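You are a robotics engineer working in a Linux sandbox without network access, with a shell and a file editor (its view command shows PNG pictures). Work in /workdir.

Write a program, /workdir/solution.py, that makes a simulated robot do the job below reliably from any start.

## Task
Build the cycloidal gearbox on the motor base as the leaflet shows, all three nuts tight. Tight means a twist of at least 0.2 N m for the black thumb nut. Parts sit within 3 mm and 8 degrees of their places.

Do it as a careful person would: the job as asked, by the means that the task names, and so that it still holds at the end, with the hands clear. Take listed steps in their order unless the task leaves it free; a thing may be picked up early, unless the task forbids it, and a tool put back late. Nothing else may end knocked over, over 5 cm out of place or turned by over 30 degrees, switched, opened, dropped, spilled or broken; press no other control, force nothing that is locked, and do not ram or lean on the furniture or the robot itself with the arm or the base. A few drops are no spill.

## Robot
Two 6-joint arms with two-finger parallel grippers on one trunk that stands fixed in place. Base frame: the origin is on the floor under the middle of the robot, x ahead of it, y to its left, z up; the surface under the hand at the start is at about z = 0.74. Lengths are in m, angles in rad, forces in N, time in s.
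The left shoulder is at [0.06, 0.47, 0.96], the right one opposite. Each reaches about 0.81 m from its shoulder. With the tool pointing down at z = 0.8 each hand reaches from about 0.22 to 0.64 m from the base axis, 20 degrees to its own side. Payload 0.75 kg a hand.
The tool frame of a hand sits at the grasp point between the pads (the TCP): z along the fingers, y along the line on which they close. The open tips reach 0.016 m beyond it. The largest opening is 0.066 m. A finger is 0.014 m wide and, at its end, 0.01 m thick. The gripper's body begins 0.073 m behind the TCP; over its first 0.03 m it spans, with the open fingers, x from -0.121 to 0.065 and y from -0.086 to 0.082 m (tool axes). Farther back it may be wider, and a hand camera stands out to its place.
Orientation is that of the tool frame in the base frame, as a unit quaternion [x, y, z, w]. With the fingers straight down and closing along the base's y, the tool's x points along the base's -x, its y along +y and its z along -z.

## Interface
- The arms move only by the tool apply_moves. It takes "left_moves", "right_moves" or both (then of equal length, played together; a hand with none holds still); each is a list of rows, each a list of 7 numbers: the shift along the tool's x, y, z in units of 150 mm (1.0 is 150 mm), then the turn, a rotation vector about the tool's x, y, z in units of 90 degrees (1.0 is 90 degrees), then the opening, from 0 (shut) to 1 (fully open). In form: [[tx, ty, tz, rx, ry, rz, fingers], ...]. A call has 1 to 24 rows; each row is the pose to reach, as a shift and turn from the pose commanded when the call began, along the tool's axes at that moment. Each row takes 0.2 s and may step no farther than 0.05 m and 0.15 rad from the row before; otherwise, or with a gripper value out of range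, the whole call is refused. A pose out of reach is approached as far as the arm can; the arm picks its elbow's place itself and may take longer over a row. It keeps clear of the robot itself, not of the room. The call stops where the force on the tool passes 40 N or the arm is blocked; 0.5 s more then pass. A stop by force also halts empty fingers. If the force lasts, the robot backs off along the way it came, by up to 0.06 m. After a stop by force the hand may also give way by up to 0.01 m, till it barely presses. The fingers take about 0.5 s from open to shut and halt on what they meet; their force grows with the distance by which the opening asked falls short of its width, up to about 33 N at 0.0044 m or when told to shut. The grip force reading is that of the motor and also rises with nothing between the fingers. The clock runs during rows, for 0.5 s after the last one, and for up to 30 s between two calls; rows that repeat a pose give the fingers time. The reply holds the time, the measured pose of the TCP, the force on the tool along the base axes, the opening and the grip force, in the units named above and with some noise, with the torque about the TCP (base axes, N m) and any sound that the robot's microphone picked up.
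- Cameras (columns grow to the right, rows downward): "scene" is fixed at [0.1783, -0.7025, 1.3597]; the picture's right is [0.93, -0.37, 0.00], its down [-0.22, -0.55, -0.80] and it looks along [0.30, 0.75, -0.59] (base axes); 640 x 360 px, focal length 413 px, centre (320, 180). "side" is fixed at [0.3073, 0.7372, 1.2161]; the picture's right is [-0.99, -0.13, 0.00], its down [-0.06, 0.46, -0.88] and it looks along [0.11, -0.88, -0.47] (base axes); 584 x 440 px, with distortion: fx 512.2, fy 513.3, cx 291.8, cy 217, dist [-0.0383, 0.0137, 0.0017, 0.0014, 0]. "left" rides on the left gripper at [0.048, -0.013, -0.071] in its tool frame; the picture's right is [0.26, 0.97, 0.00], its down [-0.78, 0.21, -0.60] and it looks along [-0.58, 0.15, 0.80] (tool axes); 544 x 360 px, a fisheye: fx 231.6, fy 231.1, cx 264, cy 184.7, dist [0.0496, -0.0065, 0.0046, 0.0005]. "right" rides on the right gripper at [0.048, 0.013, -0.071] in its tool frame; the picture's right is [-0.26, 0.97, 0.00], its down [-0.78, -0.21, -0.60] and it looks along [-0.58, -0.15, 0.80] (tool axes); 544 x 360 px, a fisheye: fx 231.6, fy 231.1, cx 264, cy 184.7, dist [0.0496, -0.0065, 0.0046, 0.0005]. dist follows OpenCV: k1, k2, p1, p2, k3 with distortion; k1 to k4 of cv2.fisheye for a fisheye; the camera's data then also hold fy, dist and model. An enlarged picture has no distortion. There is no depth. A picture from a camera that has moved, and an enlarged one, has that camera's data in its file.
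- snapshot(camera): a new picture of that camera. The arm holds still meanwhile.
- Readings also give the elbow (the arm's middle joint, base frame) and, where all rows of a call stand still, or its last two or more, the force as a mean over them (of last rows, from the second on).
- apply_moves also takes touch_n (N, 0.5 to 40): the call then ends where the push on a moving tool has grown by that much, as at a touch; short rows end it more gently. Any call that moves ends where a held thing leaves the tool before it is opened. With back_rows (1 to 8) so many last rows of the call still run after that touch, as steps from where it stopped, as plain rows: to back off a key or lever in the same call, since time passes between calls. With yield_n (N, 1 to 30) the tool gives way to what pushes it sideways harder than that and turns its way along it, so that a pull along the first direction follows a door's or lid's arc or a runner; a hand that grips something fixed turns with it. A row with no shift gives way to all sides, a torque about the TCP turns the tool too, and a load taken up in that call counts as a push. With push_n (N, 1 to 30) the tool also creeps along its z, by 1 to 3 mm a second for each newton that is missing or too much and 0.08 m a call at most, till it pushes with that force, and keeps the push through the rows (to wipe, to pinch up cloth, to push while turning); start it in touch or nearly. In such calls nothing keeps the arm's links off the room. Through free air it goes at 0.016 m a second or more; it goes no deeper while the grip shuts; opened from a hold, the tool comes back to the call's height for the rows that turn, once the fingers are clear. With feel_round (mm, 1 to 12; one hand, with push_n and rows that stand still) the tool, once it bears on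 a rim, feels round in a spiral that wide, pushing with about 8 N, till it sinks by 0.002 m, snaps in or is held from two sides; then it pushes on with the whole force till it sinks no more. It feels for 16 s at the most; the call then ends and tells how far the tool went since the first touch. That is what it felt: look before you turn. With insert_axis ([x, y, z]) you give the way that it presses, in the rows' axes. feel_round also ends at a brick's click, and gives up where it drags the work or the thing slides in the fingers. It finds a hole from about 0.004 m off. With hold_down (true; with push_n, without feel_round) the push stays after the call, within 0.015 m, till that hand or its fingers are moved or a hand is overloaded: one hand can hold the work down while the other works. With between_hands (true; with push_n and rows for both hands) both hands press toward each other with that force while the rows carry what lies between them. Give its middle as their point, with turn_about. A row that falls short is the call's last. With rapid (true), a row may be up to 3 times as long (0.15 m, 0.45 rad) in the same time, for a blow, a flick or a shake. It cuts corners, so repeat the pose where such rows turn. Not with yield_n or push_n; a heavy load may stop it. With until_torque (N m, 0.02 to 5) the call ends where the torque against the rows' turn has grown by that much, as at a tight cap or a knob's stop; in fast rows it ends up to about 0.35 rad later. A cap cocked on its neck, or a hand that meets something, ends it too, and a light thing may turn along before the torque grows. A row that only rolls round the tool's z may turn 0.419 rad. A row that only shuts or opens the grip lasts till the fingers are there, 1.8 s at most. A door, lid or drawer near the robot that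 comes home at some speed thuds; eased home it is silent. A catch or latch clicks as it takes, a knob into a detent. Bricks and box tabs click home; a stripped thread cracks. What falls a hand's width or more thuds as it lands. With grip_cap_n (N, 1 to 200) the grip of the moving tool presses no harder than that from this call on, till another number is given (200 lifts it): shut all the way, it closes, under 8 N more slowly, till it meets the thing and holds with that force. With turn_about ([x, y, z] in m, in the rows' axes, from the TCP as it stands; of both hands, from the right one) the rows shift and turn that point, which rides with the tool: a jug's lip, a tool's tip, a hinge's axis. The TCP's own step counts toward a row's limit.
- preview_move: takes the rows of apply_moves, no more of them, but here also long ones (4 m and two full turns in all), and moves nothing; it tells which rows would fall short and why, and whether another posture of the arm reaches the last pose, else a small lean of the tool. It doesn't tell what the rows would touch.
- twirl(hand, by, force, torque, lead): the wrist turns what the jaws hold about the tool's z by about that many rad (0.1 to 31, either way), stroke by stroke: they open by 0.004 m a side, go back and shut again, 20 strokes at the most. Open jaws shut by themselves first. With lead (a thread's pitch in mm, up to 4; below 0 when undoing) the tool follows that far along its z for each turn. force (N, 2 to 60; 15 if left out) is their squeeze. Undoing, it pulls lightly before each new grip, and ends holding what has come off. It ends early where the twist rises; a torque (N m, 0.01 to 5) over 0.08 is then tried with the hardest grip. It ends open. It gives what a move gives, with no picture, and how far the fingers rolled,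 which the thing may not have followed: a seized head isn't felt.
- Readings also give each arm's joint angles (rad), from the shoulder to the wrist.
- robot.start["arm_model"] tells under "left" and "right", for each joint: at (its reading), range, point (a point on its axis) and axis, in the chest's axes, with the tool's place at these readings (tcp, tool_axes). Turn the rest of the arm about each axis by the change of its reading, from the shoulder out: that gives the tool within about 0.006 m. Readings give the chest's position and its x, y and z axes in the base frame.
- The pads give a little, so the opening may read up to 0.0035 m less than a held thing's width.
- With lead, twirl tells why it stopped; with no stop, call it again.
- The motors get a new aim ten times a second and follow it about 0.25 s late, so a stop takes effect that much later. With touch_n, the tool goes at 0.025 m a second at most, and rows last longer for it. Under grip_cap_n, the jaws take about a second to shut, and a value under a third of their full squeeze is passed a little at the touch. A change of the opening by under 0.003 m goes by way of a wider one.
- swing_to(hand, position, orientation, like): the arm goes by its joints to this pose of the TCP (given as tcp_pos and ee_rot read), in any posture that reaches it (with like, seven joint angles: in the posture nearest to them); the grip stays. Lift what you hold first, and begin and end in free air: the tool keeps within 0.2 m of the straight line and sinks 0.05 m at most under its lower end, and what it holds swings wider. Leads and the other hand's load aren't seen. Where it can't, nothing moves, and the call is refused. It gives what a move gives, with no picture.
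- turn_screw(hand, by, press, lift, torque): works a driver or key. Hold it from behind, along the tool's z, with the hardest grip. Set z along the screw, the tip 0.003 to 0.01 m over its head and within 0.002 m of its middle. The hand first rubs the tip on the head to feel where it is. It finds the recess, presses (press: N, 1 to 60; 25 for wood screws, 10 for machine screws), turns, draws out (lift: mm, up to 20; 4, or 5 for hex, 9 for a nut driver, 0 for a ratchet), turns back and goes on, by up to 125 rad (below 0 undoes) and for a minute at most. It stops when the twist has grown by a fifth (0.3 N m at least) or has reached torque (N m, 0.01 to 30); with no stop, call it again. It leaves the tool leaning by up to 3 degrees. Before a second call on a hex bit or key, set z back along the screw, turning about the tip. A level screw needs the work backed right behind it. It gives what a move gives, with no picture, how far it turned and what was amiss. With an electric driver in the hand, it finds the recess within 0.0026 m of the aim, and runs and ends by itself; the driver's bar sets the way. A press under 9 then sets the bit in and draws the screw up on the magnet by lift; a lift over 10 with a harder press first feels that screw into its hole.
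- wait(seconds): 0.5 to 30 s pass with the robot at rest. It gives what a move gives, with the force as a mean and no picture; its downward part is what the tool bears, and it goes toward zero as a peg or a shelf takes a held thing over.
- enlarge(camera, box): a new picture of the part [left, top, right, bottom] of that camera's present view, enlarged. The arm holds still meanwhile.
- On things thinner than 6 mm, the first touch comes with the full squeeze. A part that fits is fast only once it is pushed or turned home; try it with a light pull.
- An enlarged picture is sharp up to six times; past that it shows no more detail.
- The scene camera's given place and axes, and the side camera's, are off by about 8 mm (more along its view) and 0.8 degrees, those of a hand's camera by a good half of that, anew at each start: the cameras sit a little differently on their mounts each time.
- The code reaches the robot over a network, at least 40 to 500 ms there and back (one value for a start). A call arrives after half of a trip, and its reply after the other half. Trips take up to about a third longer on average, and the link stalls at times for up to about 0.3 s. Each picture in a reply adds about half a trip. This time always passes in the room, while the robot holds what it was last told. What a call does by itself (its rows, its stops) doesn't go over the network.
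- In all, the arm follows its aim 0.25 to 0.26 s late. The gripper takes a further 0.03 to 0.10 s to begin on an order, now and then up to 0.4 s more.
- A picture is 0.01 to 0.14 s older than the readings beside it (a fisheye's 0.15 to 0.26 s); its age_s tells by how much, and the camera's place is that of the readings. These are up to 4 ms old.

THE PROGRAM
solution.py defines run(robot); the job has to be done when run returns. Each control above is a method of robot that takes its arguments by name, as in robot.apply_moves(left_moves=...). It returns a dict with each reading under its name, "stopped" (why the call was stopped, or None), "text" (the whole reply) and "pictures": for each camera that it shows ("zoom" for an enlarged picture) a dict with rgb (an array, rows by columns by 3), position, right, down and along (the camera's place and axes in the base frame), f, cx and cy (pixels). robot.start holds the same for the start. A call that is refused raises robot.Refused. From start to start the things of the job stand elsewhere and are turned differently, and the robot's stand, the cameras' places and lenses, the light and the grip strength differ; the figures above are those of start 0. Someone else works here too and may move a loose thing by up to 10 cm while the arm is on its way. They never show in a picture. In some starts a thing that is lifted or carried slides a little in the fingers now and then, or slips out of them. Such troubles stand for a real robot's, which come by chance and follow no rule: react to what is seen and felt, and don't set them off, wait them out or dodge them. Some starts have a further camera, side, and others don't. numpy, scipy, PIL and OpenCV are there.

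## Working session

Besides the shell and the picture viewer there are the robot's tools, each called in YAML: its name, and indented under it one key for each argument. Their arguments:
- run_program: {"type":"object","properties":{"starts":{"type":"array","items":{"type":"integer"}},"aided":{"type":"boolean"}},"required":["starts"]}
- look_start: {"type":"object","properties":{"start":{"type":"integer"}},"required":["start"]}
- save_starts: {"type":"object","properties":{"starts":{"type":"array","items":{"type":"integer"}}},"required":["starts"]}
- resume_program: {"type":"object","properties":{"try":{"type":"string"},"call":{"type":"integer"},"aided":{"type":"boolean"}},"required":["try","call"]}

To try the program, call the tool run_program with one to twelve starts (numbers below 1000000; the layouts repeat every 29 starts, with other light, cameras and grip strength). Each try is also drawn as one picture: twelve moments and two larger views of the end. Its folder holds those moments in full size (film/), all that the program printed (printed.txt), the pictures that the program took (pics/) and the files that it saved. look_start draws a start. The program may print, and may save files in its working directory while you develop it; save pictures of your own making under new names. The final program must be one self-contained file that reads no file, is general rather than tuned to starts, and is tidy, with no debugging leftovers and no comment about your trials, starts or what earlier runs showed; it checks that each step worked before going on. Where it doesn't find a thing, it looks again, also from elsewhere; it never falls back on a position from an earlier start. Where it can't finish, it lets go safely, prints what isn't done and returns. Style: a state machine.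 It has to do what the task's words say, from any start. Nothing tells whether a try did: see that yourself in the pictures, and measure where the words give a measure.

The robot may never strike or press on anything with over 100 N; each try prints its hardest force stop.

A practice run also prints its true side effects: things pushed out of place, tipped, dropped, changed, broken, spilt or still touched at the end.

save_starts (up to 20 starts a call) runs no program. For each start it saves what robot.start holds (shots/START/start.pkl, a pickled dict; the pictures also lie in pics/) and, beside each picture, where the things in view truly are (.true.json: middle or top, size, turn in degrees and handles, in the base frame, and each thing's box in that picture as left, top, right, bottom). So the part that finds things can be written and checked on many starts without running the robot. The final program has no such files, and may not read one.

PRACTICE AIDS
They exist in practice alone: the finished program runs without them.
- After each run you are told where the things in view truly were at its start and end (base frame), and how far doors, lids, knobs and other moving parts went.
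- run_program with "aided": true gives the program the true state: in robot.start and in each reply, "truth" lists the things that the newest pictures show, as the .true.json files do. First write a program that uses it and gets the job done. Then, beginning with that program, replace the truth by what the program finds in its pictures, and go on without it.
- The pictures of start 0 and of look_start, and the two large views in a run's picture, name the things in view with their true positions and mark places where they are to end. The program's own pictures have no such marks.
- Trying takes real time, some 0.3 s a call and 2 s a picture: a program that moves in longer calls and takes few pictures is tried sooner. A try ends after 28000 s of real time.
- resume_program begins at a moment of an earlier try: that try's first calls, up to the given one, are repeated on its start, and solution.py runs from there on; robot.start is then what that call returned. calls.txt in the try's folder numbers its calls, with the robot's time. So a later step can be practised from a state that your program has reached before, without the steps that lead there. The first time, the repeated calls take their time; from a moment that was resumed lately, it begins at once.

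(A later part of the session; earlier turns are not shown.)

```bash
cd /workdir; head -c 14000 runs/035_start0/trace.txt
```

```text
  0 t0 prepare f0.91/115 b0.84/870 f0.91/127 b0.76/890 b0.77/866 b0.78/893 b0.80/856 b0.77/835 f0.82/130 b0.85/865 f0.91/137 b0.77/860 b0.80/869 b0.80/893 b0.79/856 b0.81/820 
  62 t184 take_stock [('co', 0.547, -0.252), ('di', 0.565, 0.146), ('fl', 0.582, 0.219), ('ca', 0.535, 0.025), ('nu', 0.405, -0.146), ('nu', 0.271, -0.278), ('nu', 0.229, -0.178), ('ro', 0.257, 0.264), ('ro', 0.303, -0.178), ('ro', 0.367, 0.139), ('ro', 0.59, -0.045), ('ro', 0.451, 0.163)] 
62 t201 choose plan left tilt 0.39 cost 0.6 
  62 t202 approach cam [0.535 0.025] look 0.87 (1.1,1.0,1.3,56.3) plan left tilt 0.38 cost 0.6 
  65 t225 take go (-0.4,0.8,0.3) look 0.89 (-0.2,0.1,-0.3,6.4) go (-1.0,0.1,-1.2) w16.8 go (0.4,-0.2,-0.7) 
  70 t237 bring hand 0.88 (-0.6,0.2,0.4,-0.2,3.0) seat 1.6 
  73 t250 insert hand 0.89 (-0.1,0.0,0.3,1.0,11.9) base 0.79/566 (-0.4,1.9,0.4) off (-0.4,-0.8,63.9,-2.6,4.4,-5.9) go (-1.1,-0.2,-5.1) hand 0.87 (-0.0,-0.0,-0.0,-0.6,5.9) base 0.79/417 (0.2,0.2,0.5) off (-1.4,-0.3,29.9,5.1,6.6,-10.3) go (-1.1,2.0,-4.3) go (-1.2,1.0,-2.3) go (-0.8,-0.3,-2.4) go (-0.6,0.2,-1.5) go (0.1,-0.2,-0.2) go (0.2,-0.1,3.1) hand 0.85 (0.1,-0.1,-0.2,2.3,-7.4) base 0.79/297 (0.1,0.3,0.3) off (-0.2,-0.5,0.3,-3.8,4.3,8.8) w22.3 go (-2.2,-1.0,-1.9) 
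  85 t278 inspect base 0.78/439 (-0.2,-0.2,0.9) seated 0.83 (-0.1,-0.3,0.2,-0.5) 
86 t280 choose plan right tilt 0.00 cost 0.0 
  88 t301 approach roller [ 0.303 -0.178] look 0.77 (1.1,0.9,-0.9,-0.0) plan right tilt 0.01 cost 0.0 
  90 t309 take go (0.5,-0.3,1.0) look 0.83 (-0.7,-0.6,0.7,-0.0) go (1.6,1.0,0.9) w8.5 go (-0.9,-0.5,-1.2) 
  95 t319 bring hand 0.84 (-0.3,-0.6,-0.4,5.1,0.0) seat 0.0 
  97 t328 insert hand 0.87 (0.2,-0.1,-0.2,2.0,-0.1) base 0.76/463 (-0.2,-2.1,0.3) off (1.4,3.1,77.5,-5.8,-9.2,-0.0) go (1.5,1.5,-0.0) hand 0.75 (-0.2,-0.0,0.8,7.1,-0.0) base 0.79/325 (-0.0,-0.0,0.6) off (1.7,1.6,12.9,-7.5,-0.8,-4.9) go (0.9,1.0,-1.1) go (1.0,1.2,5.6) hand 0.68 (0.0,0.1,-0.3,-3.1,0.0) base 0.77/309 (0.1,-0.1,0.3) off (0.9,1.8,10.5,12.6,-3.6,-3.6) 
*** Setback: the roller stops 11 mm short of its seat 
  103 t343 recover 
  106 t349 bring hand 0.87 (0.1,-0.1,-0.4,-3.9,-0.1) seat 0.0 
  108 t354 insert hand 0.88 (0.0,-0.0,-0.3,-2.4,0.0) base 0.78/392 (0.1,-0.1,-0.1) off (1.0,-1.2,74.6,-0.2,-4.8,-3.2) go (-0.2,1.0,0.5) hand 0.76 (-0.3,-0.0,1.3,11.2,-0.0) base 0.77/301 (0.0,0.1,0.2) off (0.1,1.1,12.8,-9.7,-1.7,1.9) go (0.6,0.4,-1.1) go (0.4,-0.1,1.9) go (0.5,0.4,1.5) hand 0.75 (0.1,-0.0,-0.0,4.7,-0.0) base 0.75/311 (0.0,0.1,0.3) off (0.5,0.3,-1.6,-1.6,-1.8,-1.0) w14.6 go (-1.6,-1.5,-2.9) 
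  117 t375 inspect base 0.77/428 (0.1,0.0,0.8) seated 0.74 (0.1,-0.0,0.3,0.0) 
118 t377 choose plan left tilt 0.08 cost 0.0 
  120 t391 approach roller [0.451 0.163] look 0.75 (1.0,1.1,-1.1,0.0) plan left tilt 0.08 cost 0.0 
  123 t400 take go (0.2,0.6,1.7) look 0.81 (-0.2,0.1,0.2,-0.0) go (-0.4,0.2,-0.9) w8.7 go (-0.9,0.4,-1.8) 
  128 t409 bring hand 0.87 (-0.4,1.1,-0.7,-8.8,0.3) seat 0.1 
  130 t415 insert hand 0.89 (0.0,0.1,-0.3,-5.8,0.0) base 0.80/656 (0.4,0.1,0.2) off (-0.1,-1.4,76.0,1.1,-12.1,1.6) go (-0.9,0.1,-1.5) hand 0.78 (1.9,-0.3,0.5,61.2,0.1) base 0.78/247 (0.5,0.2,-0.0) off (-3.0,1.2,12.2,51.4,43.7,1.3) go (-0.6,1.2,-1.6) go (-1.1,0.4,3.1) go (-0.1,0.2,2.5) hand 0.67 (1.4,-0.3,-2.3,-2.4,-1.0) base 0.79/227 (-0.1,0.4,0.1) off (-1.4,0.7,1.6,-11.0,10.5,4.9) w14.5 go (-0.6,0.7,-1.5) 
  139 t439 inspect base 0.77/404 (-0.1,-0.2,0.4) seated 0.82 (0.0,0.0,-0.2,0.0) 
140 t441 choose plan left tilt 0.11 cost 0.0 
  140 t445 approach roller [0.367 0.139] look 0.79 (0.2,0.4,-0.5,-0.0) plan left tilt 0.11 cost 0.0 
  143 t458 take go (-0.2,0.1,1.4) look 0.83 (-0.2,0.2,-0.2,-0.0) go (-0.4,0.1,0.7) w8.6 go (-0.3,1.4,0.6) 
  148 t467 bring hand 0.89 (-0.3,0.9,-0.5,-5.5,-0.0) seat 0.1 
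  150 t473 insert hand 0.87 (-0.2,0.1,0.6,9.5,0.0) base 0.76/826 (-0.4,-0.2,0.9) off (-1.2,0.2,72.8,12.9,2.9,-5.4) go (-0.2,0.9,-0.5) hand 0.86 (0.4,-0.2,-1.0,-3.4,-0.2) base 0.79/267 (-0.2,-0.1,0.1) off (-0.4,1.7,15.1,-2.2,5.4,2.8) go (0.3,0.4,-2.0) go (-0.2,0.5,-0.9) go (-0.1,0.0,3.8) hand 0.82 (0.5,-0.3,-1.4,11.0,-0.3) base 0.82/257 (0.1,-0.1,0.0) off (-0.4,0.7,2.1,9.6,0.8,-0.8) 
*** Setback: the roller stops 2 mm short of its seat 
  157 t487 recover 
  160 t492 bring hand 0.48 (-0.2,-0.6,2.3,2.0,1.3) seat 0.1 
  162 t497 insert hand 0.84 (-3.9,0.9,-2.4,-15.5,-1.5) base 0.74/934 (0.3,0.8,0.3) off (1.9,-2.8,72.4,-9.0,-5.8,-1.2) go (0.8,0.0,-1.7) hand 0.83 (-0.4,-0.1,-1.4,-2.6,0.6) base 0.75/575 (0.2,0.3,0.3) off (1.1,-0.6,13.9,3.1,-9.6,-2.1) go (-1.0,-0.3,-0.5) go (-0.4,-0.5,0.7) go (0.8,-1.2,7.1) hand 0.70 (-0.7,-0.6,0.1,-1.3,0.0) base 0.73/558 (0.1,-0.2,0.5) off (1.1,-2.2,4.0,-4.7,-8.8,1.0) 
*** Setback: the roller stops 4 mm short of its seat 
  169 t513 recover 
  172 t518 bring hand 0.59 (-1.5,0.3,-0.7,-16.2,0.0) seat 0.1 
  174 t522 insert hand 0.71 (0.2,-0.1,-0.6,-30.7,-0.2) base 0.75/788 (-0.8,1.0,0.3) off (0.3,-0.9,68.3,-26.6,-16.7,-28.5) go (-0.8,1.6,-1.7) hand 0.80 (1.7,0.1,-0.8,15.0,0.2) base 0.74/353 (-0.0,0.4,0.3) off (-1.8,3.1,13.2,30.2,15.3,2.0) go (-1.7,1.8,-2.8) go (-0.9,0.7,1.5) go (0.9,-2.0,7.7) hand 0.84 (-0.3,-0.3,0.2,-7.2,-0.1) base 0.74/348 (0.1,-0.0,0.2) off (0.9,-2.8,4.5,-18.6,-9.9,-5.2) 
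*** Setback: the roller stops 5 mm short of its seat 
  181 t541 recover 
  184 t554 bring hand 0.65 (-1.5,0.2,-1.9,-3.9,-0.2) stop 0.0 
  186 t566 set_down hand 0.59 (0.0,-0.2,-0.1,-18.2,0.0) go (0.7,-2.1,9.6) w14.7 go (0.9,-0.1,1.9) 
  190 t576 survey 
  218 t656 take_stock [('co', 0.547, -0.252), ('di', 0.565, 0.145), ('fl', 0.58, 0.219), ('nu', 0.405, -0.146), ('nu', 0.229, -0.178), ('nu', 0.27, -0.276), ('ro', 0.257, 0.264), ('ro', 0.553, 0.073), ('ro', 0.591, -0.045), ('ro', 0.464, 0.229)] 
218 t674 choose plan left tilt 0.10 cost 0.1 
  220 t702 approach roller [0.464 0.229] look 0.76 (1.8,0.4,-1.0,-0.0) plan left tilt 0.10 cost 0.1 
  223 t710 take go (1.9,-2.1,2.5) look 0.81 (0.1,0.0,-0.2,-0.0) go (0.7,-0.5,2.8) w8.6 go (-0.4,0.3,-1.1) 
  228 t720 bring hand 0.89 (0.1,0.6,-1.0,-0.7,-0.5) seat 0.1 
  233 t734 insert hand 0.86 (0.1,-0.0,-0.7,-4.7,0.2) base 0.76/777 (0.5,0.6,0.7) off (-1.7,0.3,75.0,3.1,-3.3,-1.7) go (-0.4,0.7,0.1) hand 0.82 (0.1,0.0,0.2,6.4,0.1) base 0.82/259 (-0.5,-0.2,0.2) off (0.1,1.1,14.4,7.3,1.0,3.7) go (0.2,1.0,-0.6) go (-0.1,0.2,-1.3) go (-0.2,-0.2,3.6) hand 0.82 (0.5,-0.1,-1.4,15.0,-0.1) base 0.83/245 (0.1,-0.2,0.0) off (-0.2,0.6,2.0,12.7,-3.6,-0.9) 
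*** Setback: the roller stops 2 mm short of its seat 
  240 t755 recover 
  243 t763 bring hand 0.59 (-1.2,-0.6,1.9,-29.0,-0.7) seat 0.1 
  245 t768 insert hand 0.83 (-3.1,1.0,-0.6,-58.5,0.2) base 0.75/806 (0.4,0.4,0.8) off (0.9,-2.7,74.1,-50.4,-21.2,-11.2) go (0.4,0.6,-1.2) hand 0.80 (3.1,-0.6,-0.6,43.9,0.1) base 0.80/256 (-0.4,0.1,-0.1) off (-0.7,3.5,14.3,46.7,12.3,0.8) go (-0.2,1.0,-0.9) go (-0.6,1.7,4.6) go (-0.0,-0.2,4.3) hand 0.80 (1.2,0.0,-0.9,24.8,-0.0) base 0.81/250 (0.2,-0.0,0.1) off (-0.5,1.0,1.8,18.8,10.7,1.2) w14.6 go (-0.1,0.2,-1.8) 
  254 t792 inspect base 0.77/382 (-0.3,0.1,0.6) seated 0.78 (0.1,-0.1,-0.3,0.0) 
255 t794 choose plan left tilt 0.29 cost 0.2 
  255 t799 approach roller [0.553 0.073] look 0.79 (1.7,1.6,0.1,0.0) plan left tilt 0.29 cost 0.2 
  257 t809 take go (-0.8,-0.7,-1.4) look 0.85 (-0.1,-0.1,0.0,-0.0) go (-0.3,1.0,-2.4) w8.7 go (-0.9,0.6,-2.0) 
  262 t819 bring hand 0.88 (-0.0,2.4,-0.4,-3.2,1.3) seat 0.4 
  267 t833 insert hand 0.86 (-0.2,0.0,0.5,9.1,-0.1) base 0.72/1107 (0.6,0.4,0.9) off (0.8,-0.8,74.4,7.1,-1.0,-0.0) go (0.4,-0.6,-1.7) hand 0.70 (0.5,-0.3,-1.5,-12.6,-1.5) base 0.72/877 (-0.1,0.2,0.7) off (-0.4,-0.2,13.7,-12.2,2.7,1.5) go (0.4,0.7,-1.8) go (-0.2,0.2,4.3) go (-0.3,0.1,4.1) hand 0.74 (1.0,-0.5,-0.3,-7.4,0.5) base 0.73/747 (0.2,-0.2,0.6) off (-1.5,1.1,1.2,-1.8,-4.8,2.2) w14.6 go (0.8,0.3,-0.9) 
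  276 t856 inspect base 0.74/971 (-0.0,0.3,0.9) seated 0.78 (0.1,-0.0,-0.3,0.0) 
277 t858 choose plan left tilt 0.00 cost 0.4 
  277 t862 approach roller [0.257 0.264] look 0.81 (-0.9,0.2,-1.2,-0.0) plan left tilt 0.00 cost 0.4 
  280 t875 take go (0.5,-0.6,2.1) look 0.85 (-0.3,0.2,0.2,-0.0) go (1.4,-0.0,1.7) w8.4 go (-0.0,-0.2,-0.2) 
  285 t884 bring hand 0.86 (0.3,2.2,-0.0,5.8,-0.0) seat 0.2 
  291 t900 insert hand 0.89 (0.6,-0.2,-1.6,6.8,-0.0) base 0.75/768 (-0.1,-0.7,0.7) off (-0.1,-0.2,74.3,12.0,8.0,-0.6) go (-0.3,1.0,-1.3) hand 0.88 (0.4,-0.2,-0.5,2.7,-0.0) base 0.76/323 (-0.1,0.5,-0.1) off (-0.6,0.8,14.0,5.0,4.1,0.2) go (-0.6,0.9,-1.8) go (-0.4,0.5,-0.5) go (-0.0,-0.2,4.9) hand 0.87 (1.5,-0.3,-1.4,23.8,0.1) base 0.80/270 (0.3,-0.3,0.1) off (-1.7,0.8,3.2,15.8,18.5,-0.7) 
*** Setback: the roller stops 3 mm short of its seat 
  298 t919 recover 
  301 t925 bring hand 0.69 (-12.7,-0.8,3.0,-568.2,1.6) stop 1.6 
  303 t945 set_down hand 0.85 (4.9,0.7,-4.6,308.2,2.0) go (-0.0,-1.1,6.1) w14.5 go (-0.1,1.0,-1.0) 
307 t956 choose plan right tilt 0.02 cost 0.0 
  309 t970 approach roller [0.242 0.061] look 0.81 (0.5,0.2,-0.0,0.0) plan right tilt 0.02 cost 0.0 
  312 t981 take go (0.6,2.1,1.9) look 0.86 (0.0,-0.1,0.2,0.0) go (0.0,-2.8,-3.1) w8.6 go (-0.2,-1.9,-2.9) 
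  317 t992 bring hand 0.85 (-0.2,-0.9,-0.1,2.0,-0.0) seat 0.2 
  320 t1003 insert hand 0.83 (-0.1,0.1,-0.1,-4.0,0.0) base 0.72/1032 (-0.9,-0.8,0.4) off (0.9,-0.6,73.1,-1.8,-8.6,1.8) go (-0.4,-0.4,-0.3) hand 0.77 (-0.0,-0.0,0.8,13.6,0.0) base 0.74/634 (0.1,-0.2,0.5) off (-0.5,-0.2,12.8,2.6,14.1,-2.6) go (-0.1,-0.4,-0.5) go (0.3,0.3,2.1) go (0.2,0.4,2.1) hand 0.80 (0.3,-0.1,1.3,40.6,0.0) base 0.76/528 (0.1,0.2,0.6) off (-0.0,0.3,-2.3,1.8,37.0,3.5) w14.5 go (-2.1,-1.0,-1.7) 
  329 t1027 inspect base 0.75/787 (-0.0,-0.0,0.7) seated 0.72 (0.3,0.3,-1.0,0.0) 
330 t1029 choose plan right tilt 0.48 cost 0.8 
  330 t1031 approach roller [ 0.591 -0.045] look 0.83 (-1.3,-0.5,-0.7,0.0) plan right tilt 0.47 cost 0.8 
  332 t1038 take go (-0.4,-0.7,-0.9) look 0.85 (-0.2,0.1,0.5,0.0) go (0.2,0.0,-0.8) w8.7 go (-0.9,-0.5,-2.7) 
  337 t1044 bring hand 0.90 (-0.1,-0.1,-0.1,9.7,0.5) seat 0.9 
  340 t1052 insert hand 0.83 (0.2,-0.1,-0.0,-0.8,-1.5) base 0.77/1148 (-0.6,0.2,0.1) off (1.9,-2.2,73.9,-2.1,-11.6,6.5) go (-1.0,-0.2,-1.8) hand 0.85 (-0.1,-0.1,0.7,8.2,-8.3) base 0.77/355 (-0.3,-0.2,-0.3) off (-0.8,0.4,11.9,1.7,-17.4,0.4) go (-1.9,-1.1,-2.0) go (0.5,0.6,3.3) go (-0.2,-0.1,3.0) hand 0.78 (0.5,-0.1,0.2,24.0,4.2) base 0.77/239 (0.4,-0.0,0.5) off (-0.2,-0.2,-1.3,-20.0,-8.2,1.0) w14.3 go (0.0,-0.6,-2.7) 
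  349 t1069 inspect base 0.76/654 (0.2,-0.0,0.6) seated 0.82 (-0.2,-0.1,-0.2,-0.0) 
350 t1071 choose 
*** Setback: no roller is found 
  350 t1071 recover 
  353 t1075 survey 
  381 t1130 take_stock [('co', 0.547, -0.252), ('di', 0.567, 0.146), ('fl', 0.581, 0.22), ('nu', 0.405, -0.146), ('nu', 0.27, -0.278), ('nu', 0.229, -0.179)] 
381 t1145 choose 
*** Setback: no roller is found 
  381 t1145 recover 
  384 t1153 survey 
  413 t1202 take_stock [('co', 0.547, -0.252), ('di', 0.567, 0.145), ('fl', 0.584, 0.219), ('nu', 0.405, -0.146), ('nu', 0.227, -0.179), ('nu', 0.27, -0.277)] 
413 t1231 choose 
*** Setback: no roller is found 
  413 t1231 recover 
  416 t1245 survey 
  445 t1303 take_stock [('co', 0.547, -0.252), ('di', 0.565, 0.145), ('fl', 0.584, 0.22), ('nu', 0.405, -0.146), ('nu', 0.228, -0.179), ('nu', 0.271, -0.278)] 
445 t1341 choose 
*** Setback: no roller is found 
  445 t1341 recover 
  448 t1357 survey 
  480 t1416 take_stock [('co', 0.547, -0.252), ('di', 0.568, 0.145), ('fl', 0.586, 0.218), ('nu', 0.405, -0.146), ('nu', 0.228, -0.179), ('nu', 0.271, -0.278), ('ro', 0.643, -0.179)] 
480 t1441 choose plan right tilt 0.34 cost 1.4 
  480 t1443 approach roller [ 0.643 -0.179] look 0.27 (7.4,5.4,-0.9,0.0) 
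*** Setback: the roller is not where it was seen 
  483 t1463 recover 
  486 t1466 survey 
  516 t1526 take_stock [('co', 0.547, -0.252), ('di', 0.565, 0.145), ('fl', 0.584, 0.22), ('nu', 0.405, -0.146), ('nu', 0.229, -0.178), ('nu', 0.27, -0.278)] 
516 t1546 choose 
*** Setback: no roller is found 
  516 t1546 recover 
  519 t1557 survey 
  547 t1641 take_stock [('co', 0.547, -0.252), ('di', 0.565, 0.145), ('fl', 0.58, 0.22), ('nu', 0.405, -0.146), ('nu', 0.27, -0.278), ('nu', 0.228, -0.179)] 
547 t1662 choose 
*** Setback: no roller is found 
  547 t1662 recover 
  550 t1680 survey 
  579 t1752 take_stock [('co', 0.547, -0.252), ('di', 0.565, 0.146), ('fl', 0.584, 0.22), ('nu', 0.405, -0.146), ('nu', 0.228, -0.179), ('nu', 0.271, -0.278)] 
579 t1775 choose 
*** Setback: no roller is found 
  579 t1775 recover 
  582 t1793 survey 
  610 t1867 take_stock [('co', 0.547, -0.252), ('di', 0.565, 0.145), ('fl', 0.584, 0.22), ('nu', 0.405, -0.146), ('nu', 0.229, -0.179), ('nu', 0.271, -0.278), ('ro', 0.197, 0.032)] 
610 t1893 choose plan left tilt 0.02 cost 0.0 
  612 t1920 approach roller [0.197 0.032] look 0.48 (-12.3,-7.7,-1.8,0.0) 
*** Setback: the roller is not where it was seen 
  618 t1932 give_up 
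*** While stopping: it found no way there; nothing moved 
*** Not done: 1 x roller, 1 x disc, 1 x flange, 1 x cover, 3 x nut 
*** calls 625 real 1944 s 
```

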